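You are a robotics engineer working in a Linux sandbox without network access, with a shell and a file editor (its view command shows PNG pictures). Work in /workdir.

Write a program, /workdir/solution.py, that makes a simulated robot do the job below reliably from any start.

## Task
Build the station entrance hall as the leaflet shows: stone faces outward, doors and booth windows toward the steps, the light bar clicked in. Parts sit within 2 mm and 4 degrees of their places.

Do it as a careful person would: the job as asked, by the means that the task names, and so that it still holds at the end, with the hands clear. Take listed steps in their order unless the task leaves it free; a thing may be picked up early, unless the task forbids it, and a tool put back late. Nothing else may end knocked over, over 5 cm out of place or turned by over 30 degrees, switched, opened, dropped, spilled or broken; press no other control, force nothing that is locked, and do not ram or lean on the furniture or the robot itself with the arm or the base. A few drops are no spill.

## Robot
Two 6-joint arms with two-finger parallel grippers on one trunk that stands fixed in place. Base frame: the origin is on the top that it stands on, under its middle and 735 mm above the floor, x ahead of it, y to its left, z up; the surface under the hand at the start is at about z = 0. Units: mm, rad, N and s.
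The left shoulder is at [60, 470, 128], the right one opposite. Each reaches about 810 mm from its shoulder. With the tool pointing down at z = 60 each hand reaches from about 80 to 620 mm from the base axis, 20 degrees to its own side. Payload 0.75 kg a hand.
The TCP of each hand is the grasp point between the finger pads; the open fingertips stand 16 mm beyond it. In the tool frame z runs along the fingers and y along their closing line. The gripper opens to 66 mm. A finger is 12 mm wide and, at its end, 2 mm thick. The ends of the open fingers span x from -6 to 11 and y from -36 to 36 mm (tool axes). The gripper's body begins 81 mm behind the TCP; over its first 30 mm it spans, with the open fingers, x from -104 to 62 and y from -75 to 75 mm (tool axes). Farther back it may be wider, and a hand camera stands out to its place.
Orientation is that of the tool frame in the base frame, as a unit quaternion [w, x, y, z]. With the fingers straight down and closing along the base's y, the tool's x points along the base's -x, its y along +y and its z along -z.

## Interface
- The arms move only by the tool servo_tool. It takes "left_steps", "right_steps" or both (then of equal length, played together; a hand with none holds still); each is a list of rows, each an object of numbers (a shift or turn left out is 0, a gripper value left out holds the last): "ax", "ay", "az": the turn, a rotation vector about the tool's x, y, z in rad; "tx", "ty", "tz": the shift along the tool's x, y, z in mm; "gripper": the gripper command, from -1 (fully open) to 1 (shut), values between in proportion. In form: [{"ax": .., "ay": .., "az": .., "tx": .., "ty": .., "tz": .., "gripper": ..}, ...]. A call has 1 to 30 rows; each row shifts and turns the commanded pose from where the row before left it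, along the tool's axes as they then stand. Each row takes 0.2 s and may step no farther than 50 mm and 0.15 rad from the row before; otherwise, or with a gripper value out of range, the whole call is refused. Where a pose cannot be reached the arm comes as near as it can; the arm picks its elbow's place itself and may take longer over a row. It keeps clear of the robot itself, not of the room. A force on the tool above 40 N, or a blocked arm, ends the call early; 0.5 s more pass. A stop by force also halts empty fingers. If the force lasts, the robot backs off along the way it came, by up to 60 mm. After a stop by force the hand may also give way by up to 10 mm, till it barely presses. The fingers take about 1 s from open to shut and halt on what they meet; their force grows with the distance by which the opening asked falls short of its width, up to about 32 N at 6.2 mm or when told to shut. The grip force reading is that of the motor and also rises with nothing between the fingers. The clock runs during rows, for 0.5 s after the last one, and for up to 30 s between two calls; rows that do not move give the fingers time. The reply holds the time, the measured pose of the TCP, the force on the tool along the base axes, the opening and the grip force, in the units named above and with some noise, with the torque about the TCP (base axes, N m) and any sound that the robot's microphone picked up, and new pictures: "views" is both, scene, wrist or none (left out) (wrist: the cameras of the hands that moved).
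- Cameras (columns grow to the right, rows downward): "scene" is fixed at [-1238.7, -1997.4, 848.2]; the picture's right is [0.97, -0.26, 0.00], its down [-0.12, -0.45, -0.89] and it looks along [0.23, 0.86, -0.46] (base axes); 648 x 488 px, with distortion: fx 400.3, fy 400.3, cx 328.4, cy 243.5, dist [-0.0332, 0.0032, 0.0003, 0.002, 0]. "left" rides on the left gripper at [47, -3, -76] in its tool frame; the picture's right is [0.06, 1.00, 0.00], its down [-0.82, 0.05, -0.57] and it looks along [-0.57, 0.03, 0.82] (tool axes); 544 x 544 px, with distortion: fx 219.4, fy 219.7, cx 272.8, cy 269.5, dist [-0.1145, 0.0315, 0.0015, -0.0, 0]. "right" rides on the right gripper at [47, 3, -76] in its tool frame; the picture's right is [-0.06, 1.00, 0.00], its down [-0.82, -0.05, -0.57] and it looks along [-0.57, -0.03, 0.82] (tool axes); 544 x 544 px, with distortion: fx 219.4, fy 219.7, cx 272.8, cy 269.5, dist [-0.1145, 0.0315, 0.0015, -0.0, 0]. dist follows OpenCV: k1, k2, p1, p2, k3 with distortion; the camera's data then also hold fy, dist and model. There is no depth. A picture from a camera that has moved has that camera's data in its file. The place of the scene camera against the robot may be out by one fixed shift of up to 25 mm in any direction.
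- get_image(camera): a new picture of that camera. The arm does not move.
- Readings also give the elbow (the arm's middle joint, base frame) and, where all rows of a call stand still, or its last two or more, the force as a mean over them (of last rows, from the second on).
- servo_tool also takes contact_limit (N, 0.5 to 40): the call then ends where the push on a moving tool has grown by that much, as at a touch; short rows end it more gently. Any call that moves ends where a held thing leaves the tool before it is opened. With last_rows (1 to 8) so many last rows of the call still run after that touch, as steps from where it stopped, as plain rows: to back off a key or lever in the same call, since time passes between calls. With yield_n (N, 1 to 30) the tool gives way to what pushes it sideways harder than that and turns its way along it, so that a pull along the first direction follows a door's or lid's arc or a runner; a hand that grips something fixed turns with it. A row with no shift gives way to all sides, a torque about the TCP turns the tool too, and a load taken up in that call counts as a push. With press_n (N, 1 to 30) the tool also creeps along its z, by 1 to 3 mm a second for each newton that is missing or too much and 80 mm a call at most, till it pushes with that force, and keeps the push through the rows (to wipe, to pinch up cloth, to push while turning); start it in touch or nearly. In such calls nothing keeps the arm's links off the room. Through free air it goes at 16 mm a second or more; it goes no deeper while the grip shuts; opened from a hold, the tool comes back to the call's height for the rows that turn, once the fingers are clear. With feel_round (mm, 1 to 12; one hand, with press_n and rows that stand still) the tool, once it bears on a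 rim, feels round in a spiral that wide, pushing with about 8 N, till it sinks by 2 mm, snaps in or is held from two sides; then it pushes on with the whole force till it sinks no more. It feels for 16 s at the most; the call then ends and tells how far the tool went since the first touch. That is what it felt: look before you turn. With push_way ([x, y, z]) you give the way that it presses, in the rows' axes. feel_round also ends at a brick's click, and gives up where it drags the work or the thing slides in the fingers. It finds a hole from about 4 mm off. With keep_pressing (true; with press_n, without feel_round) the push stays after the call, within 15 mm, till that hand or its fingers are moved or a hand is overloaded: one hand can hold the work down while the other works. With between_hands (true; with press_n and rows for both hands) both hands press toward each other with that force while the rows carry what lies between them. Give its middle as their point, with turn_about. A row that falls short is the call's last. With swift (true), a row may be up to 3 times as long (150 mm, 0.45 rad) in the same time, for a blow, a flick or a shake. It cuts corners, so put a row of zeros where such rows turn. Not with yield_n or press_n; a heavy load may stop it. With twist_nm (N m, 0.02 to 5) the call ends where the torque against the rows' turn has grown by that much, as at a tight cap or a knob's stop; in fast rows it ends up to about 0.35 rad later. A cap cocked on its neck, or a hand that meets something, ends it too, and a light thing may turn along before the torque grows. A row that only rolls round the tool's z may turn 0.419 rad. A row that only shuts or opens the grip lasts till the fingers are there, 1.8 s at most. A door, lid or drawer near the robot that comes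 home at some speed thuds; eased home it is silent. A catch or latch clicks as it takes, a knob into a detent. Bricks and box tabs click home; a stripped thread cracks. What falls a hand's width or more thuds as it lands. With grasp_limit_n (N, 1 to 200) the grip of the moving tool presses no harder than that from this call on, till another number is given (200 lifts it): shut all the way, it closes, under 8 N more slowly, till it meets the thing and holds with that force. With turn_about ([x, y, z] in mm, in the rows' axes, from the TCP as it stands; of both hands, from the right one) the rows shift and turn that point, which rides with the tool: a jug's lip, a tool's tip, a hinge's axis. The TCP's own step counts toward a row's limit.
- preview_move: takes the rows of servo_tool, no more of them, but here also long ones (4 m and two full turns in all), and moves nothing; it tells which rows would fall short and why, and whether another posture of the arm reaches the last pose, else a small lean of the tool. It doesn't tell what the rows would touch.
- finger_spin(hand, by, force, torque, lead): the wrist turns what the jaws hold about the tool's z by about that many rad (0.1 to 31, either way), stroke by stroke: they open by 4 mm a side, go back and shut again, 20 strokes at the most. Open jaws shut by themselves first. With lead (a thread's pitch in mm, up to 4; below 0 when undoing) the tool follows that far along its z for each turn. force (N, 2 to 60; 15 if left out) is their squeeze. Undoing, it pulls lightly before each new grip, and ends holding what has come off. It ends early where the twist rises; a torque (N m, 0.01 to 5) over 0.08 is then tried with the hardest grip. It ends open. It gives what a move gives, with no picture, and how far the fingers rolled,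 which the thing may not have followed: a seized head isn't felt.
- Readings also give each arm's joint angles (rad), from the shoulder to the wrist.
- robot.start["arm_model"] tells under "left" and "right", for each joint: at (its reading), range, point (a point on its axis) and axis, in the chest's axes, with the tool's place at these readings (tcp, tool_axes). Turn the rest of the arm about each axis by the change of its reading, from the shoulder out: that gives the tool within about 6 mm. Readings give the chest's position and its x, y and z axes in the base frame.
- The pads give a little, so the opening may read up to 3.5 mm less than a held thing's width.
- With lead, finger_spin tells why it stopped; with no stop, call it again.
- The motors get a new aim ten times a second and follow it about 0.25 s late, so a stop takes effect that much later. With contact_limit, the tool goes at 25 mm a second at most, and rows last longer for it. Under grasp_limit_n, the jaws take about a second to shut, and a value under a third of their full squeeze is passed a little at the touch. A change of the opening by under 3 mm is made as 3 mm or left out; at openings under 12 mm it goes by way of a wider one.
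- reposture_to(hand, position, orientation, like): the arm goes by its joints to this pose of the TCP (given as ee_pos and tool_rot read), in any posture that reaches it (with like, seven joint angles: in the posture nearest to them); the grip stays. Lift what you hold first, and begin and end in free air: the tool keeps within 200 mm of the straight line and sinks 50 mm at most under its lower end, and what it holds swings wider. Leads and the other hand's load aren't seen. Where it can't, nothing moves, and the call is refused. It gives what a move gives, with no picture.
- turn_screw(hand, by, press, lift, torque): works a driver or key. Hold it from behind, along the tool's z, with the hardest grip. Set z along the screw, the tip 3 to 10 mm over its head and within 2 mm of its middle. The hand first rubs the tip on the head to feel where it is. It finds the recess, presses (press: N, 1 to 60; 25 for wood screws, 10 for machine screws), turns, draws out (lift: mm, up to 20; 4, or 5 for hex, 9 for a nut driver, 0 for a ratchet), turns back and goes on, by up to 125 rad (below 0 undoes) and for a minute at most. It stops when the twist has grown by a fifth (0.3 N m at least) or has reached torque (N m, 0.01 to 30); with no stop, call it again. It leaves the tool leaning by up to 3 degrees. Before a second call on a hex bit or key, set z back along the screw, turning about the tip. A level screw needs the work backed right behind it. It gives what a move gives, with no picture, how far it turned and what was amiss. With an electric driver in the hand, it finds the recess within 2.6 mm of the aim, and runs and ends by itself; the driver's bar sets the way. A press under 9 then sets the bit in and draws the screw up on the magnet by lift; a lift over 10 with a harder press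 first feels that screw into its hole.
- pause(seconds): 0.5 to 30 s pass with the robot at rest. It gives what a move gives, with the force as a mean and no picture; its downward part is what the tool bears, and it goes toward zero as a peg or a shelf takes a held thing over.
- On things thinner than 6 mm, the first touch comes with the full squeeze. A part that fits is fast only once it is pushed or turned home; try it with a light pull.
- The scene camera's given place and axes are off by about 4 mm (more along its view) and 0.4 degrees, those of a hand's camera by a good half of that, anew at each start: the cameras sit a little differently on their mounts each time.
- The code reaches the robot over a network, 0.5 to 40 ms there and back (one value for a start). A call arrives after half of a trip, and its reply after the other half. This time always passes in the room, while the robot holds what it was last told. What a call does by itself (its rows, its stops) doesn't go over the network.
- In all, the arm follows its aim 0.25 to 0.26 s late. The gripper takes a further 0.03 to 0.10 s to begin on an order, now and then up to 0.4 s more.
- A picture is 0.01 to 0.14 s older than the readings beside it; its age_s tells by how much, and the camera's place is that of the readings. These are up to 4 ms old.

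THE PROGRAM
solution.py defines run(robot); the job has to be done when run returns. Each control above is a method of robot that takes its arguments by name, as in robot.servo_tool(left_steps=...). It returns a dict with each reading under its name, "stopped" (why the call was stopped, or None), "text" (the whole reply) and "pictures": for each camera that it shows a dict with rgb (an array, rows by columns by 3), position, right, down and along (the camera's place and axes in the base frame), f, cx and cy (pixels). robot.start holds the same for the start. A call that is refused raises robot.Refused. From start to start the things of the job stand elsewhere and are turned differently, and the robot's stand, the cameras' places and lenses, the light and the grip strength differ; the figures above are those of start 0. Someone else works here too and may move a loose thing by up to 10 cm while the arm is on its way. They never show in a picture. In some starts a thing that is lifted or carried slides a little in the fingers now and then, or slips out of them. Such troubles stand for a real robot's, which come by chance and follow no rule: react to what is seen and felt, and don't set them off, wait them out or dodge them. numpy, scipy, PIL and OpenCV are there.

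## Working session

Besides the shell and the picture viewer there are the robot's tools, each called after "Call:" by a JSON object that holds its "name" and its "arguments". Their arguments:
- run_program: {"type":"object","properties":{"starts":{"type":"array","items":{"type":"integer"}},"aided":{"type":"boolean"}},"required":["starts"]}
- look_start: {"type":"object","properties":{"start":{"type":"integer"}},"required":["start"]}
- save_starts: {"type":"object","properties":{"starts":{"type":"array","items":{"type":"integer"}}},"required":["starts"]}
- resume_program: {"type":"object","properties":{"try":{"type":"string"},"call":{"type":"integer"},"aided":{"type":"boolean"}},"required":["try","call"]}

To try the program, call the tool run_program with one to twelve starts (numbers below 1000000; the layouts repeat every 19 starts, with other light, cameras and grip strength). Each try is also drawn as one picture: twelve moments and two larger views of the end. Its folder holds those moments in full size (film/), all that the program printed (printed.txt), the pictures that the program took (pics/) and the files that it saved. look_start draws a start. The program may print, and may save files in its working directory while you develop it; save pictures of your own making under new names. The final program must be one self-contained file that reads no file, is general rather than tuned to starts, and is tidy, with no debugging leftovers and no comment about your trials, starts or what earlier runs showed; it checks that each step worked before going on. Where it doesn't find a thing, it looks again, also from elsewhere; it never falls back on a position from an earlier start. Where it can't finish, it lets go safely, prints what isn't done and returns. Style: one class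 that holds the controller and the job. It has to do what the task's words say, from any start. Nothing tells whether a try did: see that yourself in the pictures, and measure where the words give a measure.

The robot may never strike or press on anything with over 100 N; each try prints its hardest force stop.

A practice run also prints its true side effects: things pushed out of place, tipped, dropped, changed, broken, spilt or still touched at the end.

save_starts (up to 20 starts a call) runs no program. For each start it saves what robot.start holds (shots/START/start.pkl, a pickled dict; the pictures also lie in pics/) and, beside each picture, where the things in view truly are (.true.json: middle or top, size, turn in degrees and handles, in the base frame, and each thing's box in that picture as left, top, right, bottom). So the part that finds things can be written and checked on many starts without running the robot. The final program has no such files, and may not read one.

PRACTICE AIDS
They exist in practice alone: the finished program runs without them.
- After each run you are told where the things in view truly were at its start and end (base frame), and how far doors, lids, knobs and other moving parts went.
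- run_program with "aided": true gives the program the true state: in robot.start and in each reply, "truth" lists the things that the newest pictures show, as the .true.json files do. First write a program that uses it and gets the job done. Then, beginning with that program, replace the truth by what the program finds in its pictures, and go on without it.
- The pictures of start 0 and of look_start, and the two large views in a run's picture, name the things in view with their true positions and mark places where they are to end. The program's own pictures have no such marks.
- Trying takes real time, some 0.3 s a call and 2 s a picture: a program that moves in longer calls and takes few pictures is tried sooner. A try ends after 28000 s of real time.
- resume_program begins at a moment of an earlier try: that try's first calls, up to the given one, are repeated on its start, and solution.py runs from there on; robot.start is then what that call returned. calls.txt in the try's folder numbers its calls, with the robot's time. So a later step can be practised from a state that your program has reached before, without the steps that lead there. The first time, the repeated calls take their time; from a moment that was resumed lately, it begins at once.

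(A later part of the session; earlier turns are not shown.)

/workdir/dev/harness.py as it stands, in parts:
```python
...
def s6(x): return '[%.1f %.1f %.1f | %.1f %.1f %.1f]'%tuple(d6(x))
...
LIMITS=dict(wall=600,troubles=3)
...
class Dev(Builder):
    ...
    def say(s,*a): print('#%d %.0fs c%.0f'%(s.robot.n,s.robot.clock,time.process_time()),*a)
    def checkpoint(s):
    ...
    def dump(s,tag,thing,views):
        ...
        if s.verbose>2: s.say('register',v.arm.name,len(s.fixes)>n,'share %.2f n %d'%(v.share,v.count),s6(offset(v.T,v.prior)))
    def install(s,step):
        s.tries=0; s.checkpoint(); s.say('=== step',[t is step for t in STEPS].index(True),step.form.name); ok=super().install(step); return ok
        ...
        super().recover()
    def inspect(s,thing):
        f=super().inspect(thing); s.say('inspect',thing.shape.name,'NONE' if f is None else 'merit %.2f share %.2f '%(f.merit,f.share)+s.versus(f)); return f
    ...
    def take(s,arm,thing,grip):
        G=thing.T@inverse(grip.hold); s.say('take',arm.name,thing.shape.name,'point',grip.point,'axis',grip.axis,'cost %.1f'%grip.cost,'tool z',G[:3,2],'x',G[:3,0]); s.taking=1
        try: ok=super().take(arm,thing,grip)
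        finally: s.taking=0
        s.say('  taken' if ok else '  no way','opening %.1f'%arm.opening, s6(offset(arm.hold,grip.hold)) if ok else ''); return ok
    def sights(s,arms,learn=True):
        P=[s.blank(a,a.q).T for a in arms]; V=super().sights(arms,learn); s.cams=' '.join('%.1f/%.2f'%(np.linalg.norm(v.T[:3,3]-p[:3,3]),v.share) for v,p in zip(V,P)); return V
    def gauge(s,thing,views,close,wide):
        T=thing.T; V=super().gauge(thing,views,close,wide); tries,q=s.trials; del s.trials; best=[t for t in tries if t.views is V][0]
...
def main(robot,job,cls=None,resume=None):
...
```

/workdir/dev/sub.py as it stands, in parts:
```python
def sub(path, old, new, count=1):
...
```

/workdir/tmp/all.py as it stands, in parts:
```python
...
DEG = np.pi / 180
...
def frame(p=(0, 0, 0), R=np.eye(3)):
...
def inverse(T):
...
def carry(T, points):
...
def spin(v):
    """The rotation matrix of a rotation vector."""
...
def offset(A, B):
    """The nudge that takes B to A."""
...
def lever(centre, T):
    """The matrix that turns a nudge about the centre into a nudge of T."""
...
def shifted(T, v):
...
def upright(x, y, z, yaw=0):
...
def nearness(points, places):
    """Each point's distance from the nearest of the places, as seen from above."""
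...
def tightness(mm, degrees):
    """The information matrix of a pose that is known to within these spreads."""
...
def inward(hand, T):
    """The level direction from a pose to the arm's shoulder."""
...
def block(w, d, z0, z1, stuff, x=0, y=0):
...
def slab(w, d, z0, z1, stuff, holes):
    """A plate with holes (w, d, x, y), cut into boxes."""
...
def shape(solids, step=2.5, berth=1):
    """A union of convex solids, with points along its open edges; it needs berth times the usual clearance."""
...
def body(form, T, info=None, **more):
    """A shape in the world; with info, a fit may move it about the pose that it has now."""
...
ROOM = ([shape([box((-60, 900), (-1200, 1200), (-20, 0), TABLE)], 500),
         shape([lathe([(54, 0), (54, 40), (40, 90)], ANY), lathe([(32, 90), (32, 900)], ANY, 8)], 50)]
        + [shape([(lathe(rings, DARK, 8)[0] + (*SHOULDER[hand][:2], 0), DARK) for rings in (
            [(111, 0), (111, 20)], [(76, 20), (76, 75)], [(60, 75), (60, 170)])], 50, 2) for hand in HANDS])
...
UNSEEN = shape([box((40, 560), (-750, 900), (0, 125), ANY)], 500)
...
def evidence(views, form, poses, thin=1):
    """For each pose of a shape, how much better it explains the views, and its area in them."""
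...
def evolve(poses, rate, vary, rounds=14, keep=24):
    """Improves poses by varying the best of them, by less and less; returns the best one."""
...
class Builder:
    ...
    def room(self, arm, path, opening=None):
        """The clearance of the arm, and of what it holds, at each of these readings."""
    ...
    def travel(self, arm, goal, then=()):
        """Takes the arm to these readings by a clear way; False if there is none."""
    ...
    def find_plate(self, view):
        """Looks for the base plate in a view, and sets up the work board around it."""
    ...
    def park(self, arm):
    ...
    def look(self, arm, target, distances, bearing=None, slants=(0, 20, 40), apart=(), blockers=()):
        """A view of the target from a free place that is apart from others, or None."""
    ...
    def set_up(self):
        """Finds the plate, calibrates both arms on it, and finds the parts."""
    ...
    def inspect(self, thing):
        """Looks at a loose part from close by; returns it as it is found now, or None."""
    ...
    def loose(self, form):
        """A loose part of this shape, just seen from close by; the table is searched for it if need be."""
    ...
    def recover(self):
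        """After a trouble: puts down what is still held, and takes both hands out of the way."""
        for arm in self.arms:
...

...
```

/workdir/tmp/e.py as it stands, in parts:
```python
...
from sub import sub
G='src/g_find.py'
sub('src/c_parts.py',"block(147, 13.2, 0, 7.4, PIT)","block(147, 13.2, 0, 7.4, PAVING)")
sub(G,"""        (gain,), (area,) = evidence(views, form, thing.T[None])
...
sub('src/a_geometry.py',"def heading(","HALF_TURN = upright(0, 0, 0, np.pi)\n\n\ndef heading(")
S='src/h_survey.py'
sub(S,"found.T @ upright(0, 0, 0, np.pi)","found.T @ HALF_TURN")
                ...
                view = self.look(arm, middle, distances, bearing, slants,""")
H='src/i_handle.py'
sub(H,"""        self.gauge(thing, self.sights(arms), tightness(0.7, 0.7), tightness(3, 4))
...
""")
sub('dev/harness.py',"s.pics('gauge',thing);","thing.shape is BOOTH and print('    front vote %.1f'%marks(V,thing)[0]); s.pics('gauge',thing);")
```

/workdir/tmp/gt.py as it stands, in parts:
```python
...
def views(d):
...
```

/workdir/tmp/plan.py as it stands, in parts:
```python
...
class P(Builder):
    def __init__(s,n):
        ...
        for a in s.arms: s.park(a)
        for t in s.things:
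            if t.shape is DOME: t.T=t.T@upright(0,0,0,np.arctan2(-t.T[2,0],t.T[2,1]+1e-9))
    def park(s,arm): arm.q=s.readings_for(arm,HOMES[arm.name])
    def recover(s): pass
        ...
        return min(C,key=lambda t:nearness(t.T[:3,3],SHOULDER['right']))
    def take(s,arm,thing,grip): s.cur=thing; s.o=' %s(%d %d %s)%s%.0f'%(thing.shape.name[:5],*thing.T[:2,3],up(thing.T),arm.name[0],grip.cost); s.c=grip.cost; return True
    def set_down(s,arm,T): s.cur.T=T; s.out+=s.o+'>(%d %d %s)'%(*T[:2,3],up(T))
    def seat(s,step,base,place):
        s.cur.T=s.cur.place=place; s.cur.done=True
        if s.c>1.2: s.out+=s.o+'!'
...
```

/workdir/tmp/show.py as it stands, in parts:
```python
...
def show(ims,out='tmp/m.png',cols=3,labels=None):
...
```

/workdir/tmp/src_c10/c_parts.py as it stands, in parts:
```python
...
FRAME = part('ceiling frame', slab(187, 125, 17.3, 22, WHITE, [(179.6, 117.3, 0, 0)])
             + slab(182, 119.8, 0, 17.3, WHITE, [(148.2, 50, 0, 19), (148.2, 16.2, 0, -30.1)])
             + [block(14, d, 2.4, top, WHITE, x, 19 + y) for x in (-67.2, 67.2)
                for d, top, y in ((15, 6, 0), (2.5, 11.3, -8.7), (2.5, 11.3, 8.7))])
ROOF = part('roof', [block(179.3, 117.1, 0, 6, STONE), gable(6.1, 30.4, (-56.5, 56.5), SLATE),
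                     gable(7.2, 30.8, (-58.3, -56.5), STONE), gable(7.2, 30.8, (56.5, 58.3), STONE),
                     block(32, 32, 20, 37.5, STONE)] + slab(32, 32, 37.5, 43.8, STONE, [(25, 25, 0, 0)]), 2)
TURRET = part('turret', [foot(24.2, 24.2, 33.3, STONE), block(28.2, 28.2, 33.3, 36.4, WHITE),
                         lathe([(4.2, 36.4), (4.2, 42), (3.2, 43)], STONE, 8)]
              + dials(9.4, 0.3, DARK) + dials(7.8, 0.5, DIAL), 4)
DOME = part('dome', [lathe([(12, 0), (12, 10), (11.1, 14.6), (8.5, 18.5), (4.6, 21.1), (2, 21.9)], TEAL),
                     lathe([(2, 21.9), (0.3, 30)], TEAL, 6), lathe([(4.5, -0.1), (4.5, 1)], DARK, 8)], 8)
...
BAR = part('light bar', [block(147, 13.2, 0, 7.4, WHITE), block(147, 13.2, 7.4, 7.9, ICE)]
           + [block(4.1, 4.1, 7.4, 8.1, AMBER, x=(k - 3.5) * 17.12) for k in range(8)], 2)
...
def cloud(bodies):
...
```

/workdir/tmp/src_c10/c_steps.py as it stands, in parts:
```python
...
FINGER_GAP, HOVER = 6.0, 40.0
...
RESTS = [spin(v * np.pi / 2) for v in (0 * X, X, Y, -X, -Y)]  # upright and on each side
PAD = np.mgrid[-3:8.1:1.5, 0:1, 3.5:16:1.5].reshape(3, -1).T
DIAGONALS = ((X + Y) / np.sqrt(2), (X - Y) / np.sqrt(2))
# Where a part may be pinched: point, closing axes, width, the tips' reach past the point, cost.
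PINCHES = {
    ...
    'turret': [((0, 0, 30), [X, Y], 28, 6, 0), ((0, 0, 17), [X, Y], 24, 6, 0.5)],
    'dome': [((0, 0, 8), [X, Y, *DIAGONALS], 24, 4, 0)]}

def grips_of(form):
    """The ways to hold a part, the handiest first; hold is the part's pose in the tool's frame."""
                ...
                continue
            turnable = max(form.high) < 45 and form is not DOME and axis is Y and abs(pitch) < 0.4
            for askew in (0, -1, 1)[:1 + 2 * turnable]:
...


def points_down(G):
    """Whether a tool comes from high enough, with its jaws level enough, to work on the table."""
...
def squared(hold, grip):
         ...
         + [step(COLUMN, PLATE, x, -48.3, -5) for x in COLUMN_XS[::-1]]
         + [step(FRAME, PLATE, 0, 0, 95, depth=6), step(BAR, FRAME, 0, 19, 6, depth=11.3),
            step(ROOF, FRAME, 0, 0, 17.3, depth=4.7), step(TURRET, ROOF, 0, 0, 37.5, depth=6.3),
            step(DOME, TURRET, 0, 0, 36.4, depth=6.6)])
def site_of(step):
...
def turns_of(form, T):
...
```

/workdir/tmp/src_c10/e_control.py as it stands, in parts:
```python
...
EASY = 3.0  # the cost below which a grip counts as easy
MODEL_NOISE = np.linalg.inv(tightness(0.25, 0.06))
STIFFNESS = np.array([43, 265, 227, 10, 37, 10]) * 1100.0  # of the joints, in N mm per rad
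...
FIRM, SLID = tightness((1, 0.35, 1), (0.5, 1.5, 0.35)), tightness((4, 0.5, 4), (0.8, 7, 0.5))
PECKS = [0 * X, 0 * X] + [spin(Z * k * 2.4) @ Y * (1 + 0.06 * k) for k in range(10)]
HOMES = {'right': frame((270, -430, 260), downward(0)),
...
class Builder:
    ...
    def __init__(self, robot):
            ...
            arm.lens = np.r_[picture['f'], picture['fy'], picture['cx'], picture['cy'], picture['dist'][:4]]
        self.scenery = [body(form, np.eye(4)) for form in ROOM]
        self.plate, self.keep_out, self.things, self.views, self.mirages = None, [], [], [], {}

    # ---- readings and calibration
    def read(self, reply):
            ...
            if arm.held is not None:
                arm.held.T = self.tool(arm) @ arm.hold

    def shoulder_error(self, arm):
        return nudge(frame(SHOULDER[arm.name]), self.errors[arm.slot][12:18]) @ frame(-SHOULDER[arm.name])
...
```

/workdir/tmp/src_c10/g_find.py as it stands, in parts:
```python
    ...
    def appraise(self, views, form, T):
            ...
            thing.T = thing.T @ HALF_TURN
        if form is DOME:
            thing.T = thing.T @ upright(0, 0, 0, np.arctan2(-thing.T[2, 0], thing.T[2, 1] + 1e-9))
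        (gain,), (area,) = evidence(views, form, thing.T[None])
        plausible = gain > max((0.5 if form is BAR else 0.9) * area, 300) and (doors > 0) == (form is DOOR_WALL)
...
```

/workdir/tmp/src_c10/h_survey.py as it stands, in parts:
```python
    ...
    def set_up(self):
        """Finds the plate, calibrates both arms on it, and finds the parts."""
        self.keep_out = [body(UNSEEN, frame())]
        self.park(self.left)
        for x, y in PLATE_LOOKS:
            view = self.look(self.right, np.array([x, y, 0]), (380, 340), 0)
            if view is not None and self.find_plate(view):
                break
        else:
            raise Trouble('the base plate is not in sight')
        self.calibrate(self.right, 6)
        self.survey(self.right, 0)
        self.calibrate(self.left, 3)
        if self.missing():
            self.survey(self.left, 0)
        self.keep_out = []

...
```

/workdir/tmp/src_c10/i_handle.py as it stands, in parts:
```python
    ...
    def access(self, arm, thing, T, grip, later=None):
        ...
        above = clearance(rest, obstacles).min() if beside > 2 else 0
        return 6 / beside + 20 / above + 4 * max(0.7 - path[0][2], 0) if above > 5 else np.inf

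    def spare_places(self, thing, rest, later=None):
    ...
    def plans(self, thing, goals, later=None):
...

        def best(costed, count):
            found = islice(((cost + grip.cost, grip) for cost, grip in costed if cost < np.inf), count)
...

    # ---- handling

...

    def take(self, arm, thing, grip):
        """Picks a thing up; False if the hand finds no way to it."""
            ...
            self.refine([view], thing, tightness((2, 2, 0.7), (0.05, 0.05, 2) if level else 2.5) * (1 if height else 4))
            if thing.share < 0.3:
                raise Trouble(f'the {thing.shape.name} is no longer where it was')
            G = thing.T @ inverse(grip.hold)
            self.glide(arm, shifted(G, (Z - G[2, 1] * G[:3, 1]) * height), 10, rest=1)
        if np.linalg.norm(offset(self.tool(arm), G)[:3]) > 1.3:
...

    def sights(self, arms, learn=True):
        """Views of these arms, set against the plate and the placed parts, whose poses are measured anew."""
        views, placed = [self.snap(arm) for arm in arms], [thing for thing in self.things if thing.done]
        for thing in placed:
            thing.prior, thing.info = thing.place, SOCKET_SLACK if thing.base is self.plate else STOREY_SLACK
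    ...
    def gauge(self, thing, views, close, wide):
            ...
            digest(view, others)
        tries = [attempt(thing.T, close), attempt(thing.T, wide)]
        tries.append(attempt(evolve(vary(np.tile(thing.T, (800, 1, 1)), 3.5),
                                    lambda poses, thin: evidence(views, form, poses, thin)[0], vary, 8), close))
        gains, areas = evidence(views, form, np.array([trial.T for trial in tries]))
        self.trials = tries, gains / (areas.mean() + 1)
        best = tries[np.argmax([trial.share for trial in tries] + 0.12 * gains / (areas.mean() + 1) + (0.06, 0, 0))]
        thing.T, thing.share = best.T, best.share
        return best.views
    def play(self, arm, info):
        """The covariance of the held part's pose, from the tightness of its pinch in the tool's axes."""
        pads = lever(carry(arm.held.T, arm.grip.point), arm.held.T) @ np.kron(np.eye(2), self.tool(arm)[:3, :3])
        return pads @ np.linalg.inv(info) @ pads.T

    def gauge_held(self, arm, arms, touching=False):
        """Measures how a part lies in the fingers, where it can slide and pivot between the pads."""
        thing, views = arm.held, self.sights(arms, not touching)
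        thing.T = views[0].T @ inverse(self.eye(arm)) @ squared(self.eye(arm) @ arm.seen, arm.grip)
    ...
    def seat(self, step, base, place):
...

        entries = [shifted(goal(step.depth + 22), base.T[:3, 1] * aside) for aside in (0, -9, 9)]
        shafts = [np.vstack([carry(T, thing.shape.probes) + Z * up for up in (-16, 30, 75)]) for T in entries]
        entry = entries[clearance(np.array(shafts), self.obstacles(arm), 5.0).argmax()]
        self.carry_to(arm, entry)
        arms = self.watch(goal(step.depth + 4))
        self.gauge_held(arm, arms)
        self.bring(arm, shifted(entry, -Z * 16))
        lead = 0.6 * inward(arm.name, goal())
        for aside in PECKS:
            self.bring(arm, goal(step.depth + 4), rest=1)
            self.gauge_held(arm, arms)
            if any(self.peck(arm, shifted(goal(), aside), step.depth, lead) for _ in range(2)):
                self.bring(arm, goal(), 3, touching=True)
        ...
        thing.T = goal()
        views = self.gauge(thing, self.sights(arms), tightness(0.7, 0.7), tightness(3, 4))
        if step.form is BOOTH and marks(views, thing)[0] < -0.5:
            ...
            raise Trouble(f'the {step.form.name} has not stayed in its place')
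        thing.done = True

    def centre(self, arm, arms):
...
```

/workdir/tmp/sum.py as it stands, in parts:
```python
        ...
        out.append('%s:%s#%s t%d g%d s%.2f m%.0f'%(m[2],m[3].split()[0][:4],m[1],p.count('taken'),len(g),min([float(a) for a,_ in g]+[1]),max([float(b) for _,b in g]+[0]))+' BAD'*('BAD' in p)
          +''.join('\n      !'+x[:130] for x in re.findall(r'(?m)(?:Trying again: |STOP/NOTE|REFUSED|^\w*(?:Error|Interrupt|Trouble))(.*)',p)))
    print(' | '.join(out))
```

```bash
cd /workdir && python - <<'EOF'
import sys; sys.path.insert(0,'dev')
from sub import sub
# heights
sub('src/c_parts.py',"block(32, 32, 20, 37.5, STONE)] + slab(32, 32, 37.5, 43.8,","block(32, 32, 20, 38.3, STONE)] + slab(32, 32, 38.3, 43.8,")
sub('src/c_parts.py',"((15, 6, 0), (2.5, 11.3","((15, 6.6, 0), (2.5, 11.3")
sub('src/c_steps.py',"step(BAR, FRAME, 0, 19, 6, depth=11.3)","step(BAR, FRAME, 0, 19, 6.6, depth=10.7)")
sub('src/c_steps.py',"step(TURRET, ROOF, 0, 0, 37.5, depth=6.3)","step(TURRET, ROOF, 0, 0, 38.3, depth=5.5)")
# dome axes
sub('src/c_steps.py',"DIAGONALS = ((X + Y) / np.sqrt(2), (X - Y) / np.sqrt(2))\n","PAD_MIDDLE = np.array([2.5, 0, 11])\n")
sub('src/c_steps.py',"[X, Y, *DIAGONALS], 24","[spin(Z * k * 15 * DEG) @ X for k in range(12)], 24")
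sub('src/c_steps.py',"max(form.high) < 45 and form is not DOME and axis is Y","max(form.high) < 45 and axis is Y")
sub('src/g_find.py',"""        if form is DOME:
            thing.T = thing.T @ upright(0, 0, 0, np.arctan2(-thing.T[2, 0], thing.T[2, 1] + 1e-9))
""","")
sub('src/i_handle.py',"""        return 6 / beside + 20 / above + 4 * max(0.7 - path[0][2], 0) if above > 5 else np.inf
""","""        stretch, roll = max(0.7 - path[0][2], 0), abs(T[2, :3] @ grip.hold[1, :3])
        return 6 / beside + 20 / above + 4 * stretch + 3 * roll if above > 5 else np.inf
""")
s=open('src/i_handle.py').read()
a=s.index("        def best(costed, count):"); z=s.index("    # ---- handling")
s=s[:a]+'''        def ranked(costed, lot):
            found = ((cost + grip.cost, grip) for cost, grip in costed if cost < np.inf)
            while batch := sorted(islice(found, lot), key=lambda pair: pair[0]):
                yield from (grip for _, grip in batch)

        fine = [grip for grip in grips if grip.cost < 4]
        for grip in ranked(((start(self.right, g) + end(g)[0], g) for g in fine
                            if not later and start(self.right, g) < np.inf), 16):
            yield self.right, grip, end(grip)[1], True
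            starts['right', id(grip)] = np.inf
        for choosy, rest in product((True, False), RESTS):
            facing = [grip for grip in grips if points_down(frame(R=rest) @ inverse(grip.hold))]
            nexts = ([g for g in facing if g.cost < 4 and points_down(inverse(g.hold))] if rest[2, 2] < 0.5
                     else list(islice(ranked(((end(g)[0], g) for g in fine), 24), 8)))
            places = self.spare_places(thing, rest, later)
            for arm in self.arms:
                self.park(self.other(arm))
                placeless = 0
                for grip in ranked(((start(arm, g), g) for g in facing), 10):
                    for T in islice((T for T in places if self.way_in(arm, T, grip)), 120):
                        if self.access(arm, thing, T, grip) < EASY and (
                                not choosy or any(self.access(self.right, thing, T, g, later) < 2 for g in nexts)):
                            yield arm, grip, T, False
                            starts[arm.name, id(grip)] = np.inf
                            break
                    else:
                        placeless += 1
                        if placeless == 10:
                            break

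'''+s[z:]
a=s.index("    def take(self"); z=s.index("    def sights(")
s=s[:a]+'''    def grasp(self, arm, thing, grip):
        """Shuts the fingers on a thing; False if the hand finds no way to it."""
        path = self.way_in(arm, thing.T, grip)
        self.park(self.other(arm))
        if abs(arm.opening - grip.opening) > 0.5:
            self.grip(arm, grip.opening)
        if not self.travel(arm, path[0], path[1:]):
            return False
        for height in (13, 0):
            view, level, was, share = self.snap(arm), thing.T[2, 2] > 0.9999, thing.T, thing.share
            self.refine([view], thing, tightness((2, 2, 0.7), (0.05, 0.05, 2) if level else 2.5) * (1 if height else 4))
            if thing.share < (share - 0.1 if np.linalg.norm(offset(thing.T, was)[:3]) > 4.5 else 0.3):
                raise Trouble(f'the {thing.shape.name} is no longer where it was')
            G = thing.T @ inverse(grip.hold)
            self.glide(arm, shifted(G, (Z - G[2, 1] * G[:3, 1]) * height), 10, rest=1)
        if np.linalg.norm(offset(self.tool(arm), G)[:3]) > 1.3:
            self.glide(arm, G, rest=1, touching=True)
        hold = inverse(self.tool(arm)) @ thing.T
        self.grip(arm, 0)
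        if not -6 < arm.opening - grip.width < 2.5 or arm.opening < 2:
            raise Trouble(f'the fingers did not get hold of the {thing.shape.name}')
        arm.held, arm.hold, arm.width, arm.grip = thing, squared(hold, grip), arm.opening, grip
        arm.seen = inverse(self.eye(arm)) @ arm.hold
        return True

    def lift(self, arm):
        """Raises the part just grasped, and sees whether it has come along."""
        firm = arm.hold, arm.seen
        self.bring(arm, shifted(self.tool(arm) @ arm.hold, Z * 25))
        if not self.gauge_held(arm, [arm]) or self.slide(arm) < 5:
            arm.hold, arm.seen = firm
        if self.slide(arm) > MOST_SLIDE:
            raise Trouble(f'the {arm.held.shape.name} has slid in the fingers')

    def slide(self, arm):
        """How far the held part is from where the pads should have it."""
        return np.linalg.norm(carry(arm.hold @ inverse(arm.grip.hold), PAD_MIDDLE) - PAD_MIDDLE)

'''+s[z:]
open('src/i_handle.py','w').write(s)
sub('src/i_handle.py',"""        tries = [attempt(thing.T, close), attempt(thing.T, wide)]
        tries.append(attempt(evolve(vary(np.tile(thing.T, (800, 1, 1)), 3.5),
                                    lambda poses, thin: evidence(views, form, poses, thin)[0], vary, 8), close))
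""","""        tries, T = [attempt(thing.T, close), attempt(thing.T, wide)], thing.T
        for _ in range(4):
            last, T = T, evolve(vary(np.tile(T, (800, 1, 1)), 3.5),
                                lambda poses, thin: evidence(views, form, poses, thin)[0], vary, 8)
            tries.append(attempt(T, close))
            if np.linalg.norm(offset(T, last)[:3]) < 8 or tries[0].share > 0.7:
                break
""")
sub('src/i_handle.py',"""        best = tries[np.argmax([trial.share for trial in tries] + 0.12 * gains / (areas.mean() + 1) + (0.06, 0, 0))]
""","""        merits = [trial.share + 0.06 * (trial is tries[0]) for trial in tries] + 0.12 * gains / (areas.mean() + 1)
        best = tries[merits.argmax()]
""")
sub('src/i_handle.py',"""        pads = lever(carry(arm.held.T, arm.grip.point), arm.held.T) @ np.kron(np.eye(2), self.tool(arm)[:3, :3])
""","""        T = self.tool(arm)
        pads = lever(carry(T, PAD_MIDDLE), arm.held.T) @ np.kron(np.eye(2), T[:3, :3])
""")
sub('src/i_handle.py',"""        \"\"\"Measures how a part lies in the fingers, where it can slide and pivot between the pads.\"\"\"""","""        \"\"\"Measures how a part lies between the pads, where it can slide and pivot; False if it doesn't show.\"\"\"""")
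sub('src/i_handle.py',"""        if thing.share < 0.3:
            raise Trouble(f'the {thing.shape.name} cannot be made out in the hand')
        arm.hold, arm.seen = inverse(self.tool(arm)) @ thing.T, inverse(views[0].T) @ thing.T
""","""        if thing.share > 0.3:
            arm.hold, arm.seen = inverse(self.tool(arm)) @ thing.T, inverse(views[0].T) @ thing.T
        thing.T = self.tool(arm) @ arm.hold
        return thing.share > 0.3
""")
sub('src/i_handle.py',"""        self.carry_to(arm, entry)
        arms = self.watch(goal(step.depth + 4))
        self.gauge_held(arm, arms)
        self.bring(arm, shifted(entry, -Z * 16))
""","""        self.carry_to(arm, entry)
        arms = self.watch(goal(step.depth + 4))
        check()
        self.bring(arm, shifted(entry, -Z * 16))
""")
sub('src/i_handle.py',"""            self.bring(arm, goal(step.depth + 4), rest=1)
            self.gauge_held(arm, arms)
""","""            self.bring(arm, goal(step.depth + 4), rest=1)
            check()
""")
sub('src/i_handle.py',"""        entries = [shifted""","""        def check():
            if not self.gauge_held(arm, arms) or self.slide(arm) > MOST_SLIDE:
                raise Trouble(f'the {step.form.name} does not sit well in the fingers')

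        entries = [shifted""")
sub('src/i_handle.py',"        thing.done = True\n","        thing.done = step\n")
sub('src/e_control.py',"MODEL_NOISE =","MOST_SLIDE = 12.0  # a part that has slid farther in the fingers is set down and taken anew\nMODEL_NOISE =")
sub('src/e_control.py',"(1 + 0.06 * k) for k in range(10)]","(1 + 0.08 * k) for k in range(14)]")
EOF
cat > src/j_job.py <<'EOF'

    # ---- the job

    def pending(self):
        return [step for step in STEPS if all(thing.done is not step for thing in self.things)]

    def step_for(self, form):
        return next(step for step in self.pending() if step.form is form)

    def scene_at(self, form):
        """The other parts as they will stand when the turn of this shape has come."""
        index = [step is self.step_for(form) for step in STEPS].index(True)
        return ([body(step.form, self.plate.T @ site_of(step), done=step) for step in STEPS[:index]]
                + [thing for thing in self.things if any(thing.shape is step.form for step in STEPS[index + 1:])])

    def recover(self):
        """After a trouble: puts down what is still held, and takes both hands out of the way."""
        for arm in self.arms:
            if arm.held is not None and arm.held.done:
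                self.release(arm)
            if arm.held is not None and arm.opening < 0.55 * arm.width:
                arm.held.T, arm.held = self.grounded(arm.held.shape, arm.held.T[None])[0], None
            if arm.held is None and arm.opening < 40:
                self.grip(arm, arm.opening + 2 * FINGER_GAP + 3)
            if self.room(arm, [arm.q])[0] < 10:
                T = self.tool(arm)
                aside = inward(arm.name, T) * -8 * (nearness(T[:3, 3], SHOULDER[arm.name]) < 230)
                self.glide(arm, shifted(T, Z * 25 + aside), 8)
        for arm in self.arms:
            if arm.held is not None:
                self.park(self.other(arm))
                grip = Record(hold=arm.hold, opening=arm.grip.opening)
                places = (T for rest in RESTS for T in self.spare_places(arm.held, rest)
                          if self.access(arm, arm.held, T, grip) < EASY)
                for T in islice(places, 1):
                    self.set_down(arm, T)
        self.park(self.left)

    def fetch(self, thing, early=False):
        """Takes up a part and returns its place; or sets it down on a spare one, as always if early, and returns None."""
        form = thing.shape
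        self.park(self.left)
        goals = turns_of(form, self.plate.T @ site_of(self.step_for(form)))
        for arm, grip, T, final in islice(self.plans(thing, goals, self.scene_at(form) if early else None), 200):
            if self.grasp(arm, thing, grip):
                self.lift(arm)
                if not final:
                    self.set_down(arm, T)
                return T if final else None
        if not early:
            self.unblock(thing)
        raise Trouble(f'no grip was found for the {form.name}')

    def unblock(self, thing):
        """Sets aside the loose part that is most in the way of a grip on the thing."""
        near = []
        for other in self.things:
            distance = nearness(carry(thing.T, thing.shape.middle), cloud([other]))
            if other is not thing and not other.done and distance < 110:
                frees = self.handy(thing, thing.T, [third for third in self.things if third is not other])
                near.append((distance - 110 * frees, other))
        for _, other in sorted(near, key=lambda pair: pair[0])[:1]:
            found = other if other.racked else self.inspect(other)
            if found is not None:
                found.racked = False
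                self.fetch(found, early=True)

    def make_way(self, form):
        """Brings out a part of the upper storeys if the walls would shut it in."""
        if any(thing.shape is form and not self.handy(thing, thing.T, self.scene_at(form)) and self.handy(thing, thing.T)
               for thing in self.things):
            self.fetch(self.loose(form), early=True)
        return True

    def install(self, step):
        """Sets in the part for a step; False if it has only been brought nearer."""
        base = next(thing for thing in [self.plate] + self.things if thing.shape is step.base)
        place = self.fetch(self.loose(step.form))
        if place is not None:
            self.seat(step, base, place)
        return place is not None

    def straighten(self):
        """Checks that the upper storeys stand over the plate; if not, leads them back by the turret and returns False."""
        storeys = [thing for thing in self.things if any(thing.shape is form for form in (FRAME, ROOF, TURRET))]
        turret = next(thing for thing in storeys if thing.shape is TURRET)
        self.look(self.right, self.plate.T[:3, 3] + Z * 90, (270, 310, 350), 30 * DEG, (45, 60, 30))
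        self.sights(self.watch(turret, turret.T, self.right))
        if all(misfit(thing.shape, thing.T, thing.place)[0] < 1.3 for thing in storeys):
            return True
        grips = [grip for grip in grips_of(TURRET) if grip.cost < 1.5]
        for grip in sorted(grips, key=lambda grip: grip.cost + self.access(self.right, turret, turret.T, grip))[:3]:
            if self.way_in(self.right, turret.T, grip) and self.grasp(self.right, turret, grip):
                arms = self.watch(turret, turret.T, self.right)
                self.gauge_held(self.right, arms, True)
                self.centre(self.right, arms)
                self.release(self.right)
                break
        return False

    def persist(self, tries, task, *args):
        """Repeats a task, clearing up before each try, till it reports success."""
        for _ in range(tries):
            try:
                self.recover()
                if task(*args):
                    return True
            except (Trouble, self.robot.Refused) as trouble:
                print(f'Setback: {trouble}.')
        return False

    def build(self):
        self.set_up()
        for step in STEPS * 2:
            if site_of(step)[2, 3] > 0:
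                self.persist(1, self.make_way, step.form)
        if all(self.persist(10, self.install, step) for step in STEPS):
            if not self.persist(4, self.straighten):
                print('Not done: the upper storeys stand off their middle.')
        for step in self.pending():
            print(f'Not done: the {step.form.name} is not in its place.')
        self.persist(2, lambda: self.park(self.right) or True)


def run(robot):
    Builder(robot).build()
EOF
grep -n "BAD TAKEN\|missing" tmp/d.txt | cut -c1-150 | head -30; grep "light bar" tmp/d.txt | grep -v BAD | awk '{print $1,$7,$9,$11}' | tr '\n' ';' | cut -c1-900
```

```text
65:0 missing [] 60s
87:2 booth         area    984 q  2.29 share 0.80 merit 0.89 d [-1.8  0.5 -1.1] yaw 179.7 tilt 0/0 BAD TAKEN
137:2 missing [] 65s
186:4 missing [] 46s
247:6 missing [] 57s
319:8 missing [] 65s
371:10 missing [] 54s
451:12 missing [] 72s
532:14 missing [] 81s
654:1 missing [] 49s
726:3 missing [] 67s
777:5 missing [] 51s
822:7 missing [] 46s
871:9 missing [] 49s
917:11 missing [] 48s
968:13 turret        area    285 q  1.32 share 0.52 merit 0.49 d [164.9 166.6   4.4] yaw -4.8 tilt 50/0 BAD TAKEN
976:13 missing [] 57s
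1019:15 missing [] 47s
1091:17 missing [] 66s
1111:18 booth         area   1474 q  2.44 share 0.84 merit 0.94 d [-1.8  0.1  0.2] yaw 178.6 tilt 0/0 BAD TAKEN
1135:18 missing [] 45s
0 3.19 0.83 0.96;0 3.19 0.83 0.96;2 3.64 0.78 0.94;2 3.64 0.78 0.94;4 3.57 0.84 0.99;4 3.57 0.84 0.99;6 3.69 0.82 0.97;6 3.69 0.82 0.97;8 3.24 0.78 0.91;8 3.24 0.78 0.91;10 1.16 0.84 0.87;10 1.16 0.84 0.87;12 3.47 0.86 1.01;12 3.47 0.86 1.01;14 3.71 0.82 0.98;14 3.71 0.82 0.98;16 3.27 0.87 1.00;16 3.27 0.87 1.00;1 3.33 0.86 0.99;1 3.33 0.86 0.99;3 3.58 0.78 0.93;3 3.58 0.78 0.93;5 3.58 0.82 0.97;5 3.58 0.82 0.97;7 3.35 0.87 1.00;7 3.35 0.87 1.00;9 1.89 0.73 0.80;9 2.46 0.85 0.87;9 2.46 0.85 0.87;11 3.52 0.85 1.00;11 3.52 0.85 1.00;13 3.48 0.88 1.02;13 3.48 0.88 1.02;15 3.31 0.89 1.02;15 3.31 0.89 1.02;17 3.62 0.79 0.94;17 3.62 0.79 0.94;18 3.69 0.84 1.00;18 3.69 0.84 1.00;
```

```bash
cd /workdir && python - <<'EOF'
import sys; sys.path.insert(0,'dev')
from sub import sub
s=open('src/j_job.py').read()
a=s.index("    def straighten("); z=s.index("def run(robot)")
s=s[:a]+'''    def straighten(self):
        """Checks that the upper storeys stand over the plate; if not, leads them back by the turret and returns False."""
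        views = [self.look(arm, self.plate.T[:3, 3] + Z * 80, (300, 340, 390), bearing * DEG, (40, 55))
                 for arm, bearing in ((self.left, -65), (self.right, 20))]
        self.sights([view for view in views if view is not None], False)
        storeys = [next(thing for thing in self.things if thing.shape is form) for form in (FRAME, ROOF, TURRET)]
        if all(nearness(thing.T[:3, 3], thing.place[:3, 3]) < 1.2 for thing in storeys):
            return True
        arm, turret = self.right, storeys[-1]
        grips = [(grip.cost + self.access(arm, turret, turret.T, grip), grip) for grip in grips_of(TURRET) if grip.cost < 1.5]
        for cost, grip in sorted(grips, key=lambda pair: pair[0]):
            if cost < np.inf and self.grasp(arm, turret, grip):
                arms = self.watch(turret.T)
                self.gauge_held(arm, arms, True)
                self.centre(arm, arms)
                self.release(arm)
                break
        return False

    def persist(self, tries, task, *args):
        """Repeats a task while it runs into trouble or returns False, clearing up before each try."""
        for _ in range(tries):
            try:
                self.recover()
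                if task(*args) is not False:
                    return True
            except (Trouble, self.robot.Refused) as trouble:
                print(f'Setback: {trouble}.')
        return False

    def build(self):
        if self.persist(3, self.set_up):
            for step in STEPS * 2:
                if site_of(step)[2, 3] > 0:
                    self.persist(1, self.make_way, step.form)
            if all(self.persist(10, self.install, step) for step in STEPS) and not self.persist(4, self.straighten):
                print('Not done: the upper storeys stand off the middle of the plate.')
        self.persist(3, self.park, self.right)
        for step in self.pending():
            print(f'Not done: the {step.form.name} is not in its place.')


'''+s[z:]
s=s.replace("""            self.fetch(self.loose(form), early=True)
        return True
""","""            self.fetch(self.loose(form), early=True)
""")
open('src/j_job.py','w').write(s)
sub('src/h_survey.py',"""        self.keep_out = [body(UNSEEN, frame())]
        self.park(self.left)
        for x, y in PLATE_LOOKS:
            view = self.look(self.right, np.array([x, y, 0]), (380, 340), 0)
            if view is not None and self.find_plate(view):
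                break
        else:
            raise Trouble('the base plate is not in sight')
""","""        for x, y in PLATE_LOOKS:
            view = self.look(self.right, np.array([x, y, 0]), (380, 340), 0) if self.plate is None else None
            if view is not None:
                self.find_plate(view)
        if self.plate is None:
            raise Trouble('the base plate is not in sight')
""")
sub('src/h_survey.py',"""        if self.missing():
            self.survey(self.left, 0)
""","""        for thing in [thing for thing in self.things if thing.merit < 0.6]:
            self.inspect(thing)
        if self.missing():
            self.survey(self.left, 0)
""")
sub('src/e_control.py',"""        self.scenery = [body(form, np.eye(4)) for form in ROOM]
        self.plate, self.keep_out, self.things, self.views, self.mirages = None, [], [], [], {}
""","""        self.scenery, self.keep_out = [body(form, frame()) for form in ROOM], [body(UNSEEN, frame())]
        self.plate, self.things, self.views, self.mirages = None, [], [], {}
""")
sub('src/i_handle.py',"""    def sights(self, arms, learn=True):
        \"\"\"Views of these arms, set against the plate and the placed parts, whose poses are measured anew.\"\"\"
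        views, placed = [self.snap(arm) for arm in arms], [thing for thing in self.things if thing.done]
""","""    def sights(self, views, learn=True):
        \"\"\"These views, set against the plate and the placed parts, whose poses are measured anew.\"\"\"
        placed = [thing for thing in self.things if thing.done]
""")
sub('src/i_handle.py',"self.sights(arms, not touching)","self.sights([self.snap(each) for each in arms], not touching)")
sub('src/i_handle.py',"        views = self.gauge(thing, self.sights(arms), tightness(0.7, 0.7), tightness(3, 4))","        views = self.gauge(thing, self.sights([self.snap(each) for each in arms]), tightness(0.7, 0.7), tightness(3, 4))")
# harness
s=open('dev/harness.py').read()
a=s.index("    def install(s,step):"); z=s.index("    def inspect(s,thing):")
s=s[:a]+'''    def persist(s,tries,task,*args):
        n=getattr(task,'__name__','')
        if n=='install': s.checkpoint(); s.say('=== step',[t is args[0] for t in STEPS].index(True),args[0].form.name)
        elif n=='straighten': s.checkpoint(); s.say('=== step 98 final')
        elif n=='make_way' and args[0] is FRAME: s.say('=== step 99 way')
        return super().persist(min(tries,LIMITS['troubles']),task,*args)
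    def straighten(s):
        s.final=1; r=super().straighten(); s.final=0; return r
'''+s[z:]
s=s.replace("def take(s,arm,thing,grip):","def grasp(s,arm,thing,grip):").replace("super().take(arm","super().grasp(arm")
s=s.replace("""    def sights(s,arms,learn=True):
        P=[s.blank(a,a.q).T for a in arms]; V=super().sights(arms,learn); s.cams=' '.join('%.1f/%.2f'%(np.linalg.norm(v.T[:3,3]-p[:3,3]),v.share) for v,p in zip(V,P)); return V
""","""    def sights(s,views,learn=True):
        P=[v.T for v in views]; V=super().sights(views,learn); s.cams=' '.join('%.1f/%.2f'%(np.linalg.norm(v.T[:3,3]-p[:3,3]),v.share) for v,p in zip(V,P))
        low=sorted((t.share,t.count,t.shape.name[:6]) for t in s.things if t.done and t.count>15)
        if low: s.cams+=' low %.2f/%d/%s'%low[0]
        if getattr(s,'final',0) and not s.right.held:
            s.dump('final',s.things[-1],V)
            for t in s.things:
                if t.done and t.place[2,3]>50: s.say('   ',t.shape.name,'share %.2f n %d'%(t.share,t.count),s6(offset(t.T,t.place)))
        return V
""")
open('dev/harness.py','w').write(s)
s=open('tmp/plan.py').read()
s=s.replace("""        for t in s.things:
            if t.shape is DOME: t.T=t.T@upright(0,0,0,np.arctan2(-t.T[2,0],t.T[2,1]+1e-9))
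""","        s.keep_out=[]\n").replace("def take(s,arm","def lift(s,arm): pass\n    def inspect(s,t): return t\n    Refused=KeyError\n    def grasp(s,arm").replace("s.cur.done=True","s.cur.done=step")
s=s[:s.index("    b=P(n)")]+"""    b=P(n); b.out=''; t0=time.time(); b.set_up=lambda:None; b.straighten=lambda:None; b.build()
    print(n,b.out,'%.0fs'%(time.time()-t0),flush=True)
"""
open('tmp/plan.py','w').write(s)
s=open('tmp/sum.py').read().replace('Trying again: ','Trying again: |Setback: |Not done: '); open('tmp/sum.py','w').write(s)
EOF
cat > solution.py <<'EOF'
import sys; sys.path.insert(0,'/workdir/dev')
from harness import *
def job(b):
    LIMITS.update(wall=5000,troubles=6)
    b.build()
def run(robot): main(robot,job)
EOF
(bash tmp/r.sh plan 1 3 5 7 9 11 13 15 17 > tmp/pA.txt 2>&1 &); bash tmp/r.sh plan 0 2 4 6 8 10 12 14 16 18 > tmp/pB.txt 2>&1; sleep 15; cat tmp/pA.txt tmp/pB.txt | cut -c1-330
```

```text
1  light(458 -75 +z)r0>(130 -76 +z) bench(451 43 +z)l8>(152 56 +z) 33s
3  light(467 -118 +z)r0>(130 -252 +z) turre(170 -148 +y)r1! dome(165 -381 +y)r3>(144 -261 +y) dome(144 -261 +y)r2! 30s
5  light(458 -199 +z)r0>(130 -76 +z) turre(461 -38 +z)r2! dome(183 -377 +z)r1! 28s
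7  light(458 -199 +z)r0>(130 -76 +z) turre(475 -81 +z)r0>(218 -340 +z) bench(193 70 +z)r2! 20s
9  bench(194 53 +z)r4! booth(175 -4 -x)r4>(217 -234 -x) booth(217 -234 -x)r3>(218 -230 +z) 26s
11  light(458 -200 +z)r0>(130 -208 +z) 15s
13  light(459 -221 +z)r0>(130 -76 +z) 16s
15  light(458 -300 +z)r0>(130 -120 +z) dome(475 -412 +z)r0>(152 -186 +z) 16s
17  light(458 -199 +z)r0>(130 -230 +z) bench(101 -359 +z)r2! booth(448 42 +z)l3>(218 -252 +z) turre(365 174 +z)r1! 13s
0  turre(470 -152 +z)r0>(152 -230 +z) light(476 54 +z)l2>(130 -76 +z) 36s
2  light(458 -200 +z)r0>(130 -142 +z) bench(184 -32 +z)r2! 23s
4  light(458 -199 +z)r0>(130 -142 +z) turre(475 -81 +z)r0>(218 -230 +z) dome(473 -303 +z)r0>(152 -296 +z) bench(201 -103 +z)r2! 29s
6  light(458 -200 +z)r0>(130 12 +z) bench(190 -38 +z)r4! turre(455 113 +z)l0>(152 -98 +z) 22s
8  bench(136 -361 +z)r2! bench(170 -168 +y)r3>(159 -234 +y) bench(159 -234 +y)r4>(174 -230 +z) light(462 28 +z)r2! turre(185 21 +y)r3>(162 -204 +y) turre(162 -204 +y)r2! 29s
10  turre(474 -186 +z)r0>(218 -230 +z) dome(476 -254 +z)r0>(152 -296 +z) bench(149 -39 +z)r4! 18s
12  light(473 -175 +z)r0>(130 -164 +z) bench(282 177 +z)l0>(152 12 +z) turre(397 163 +z)r2! 15s
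14  light(458 -300 +z)r0>(130 -208 +z) turre(318 85 +y)l1>(152 -186 +z) 17s
16  light(458 -199 +z)r0>(130 -54 +z) bench(183 -413 +z)r3>(152 -274 +z) bench(65 108 +z)r2! 16s
18  light(458 -199 +z)r0>(152 -208 +z) bench(95 -327 +z)r2! bench(164 -69 +z)r2! 16s
```

```bash
cd /workdir
python -c "
import sys; sys.path.insert(0,'dev')
from harness import *
print('ok')"
```

```text
ok
```

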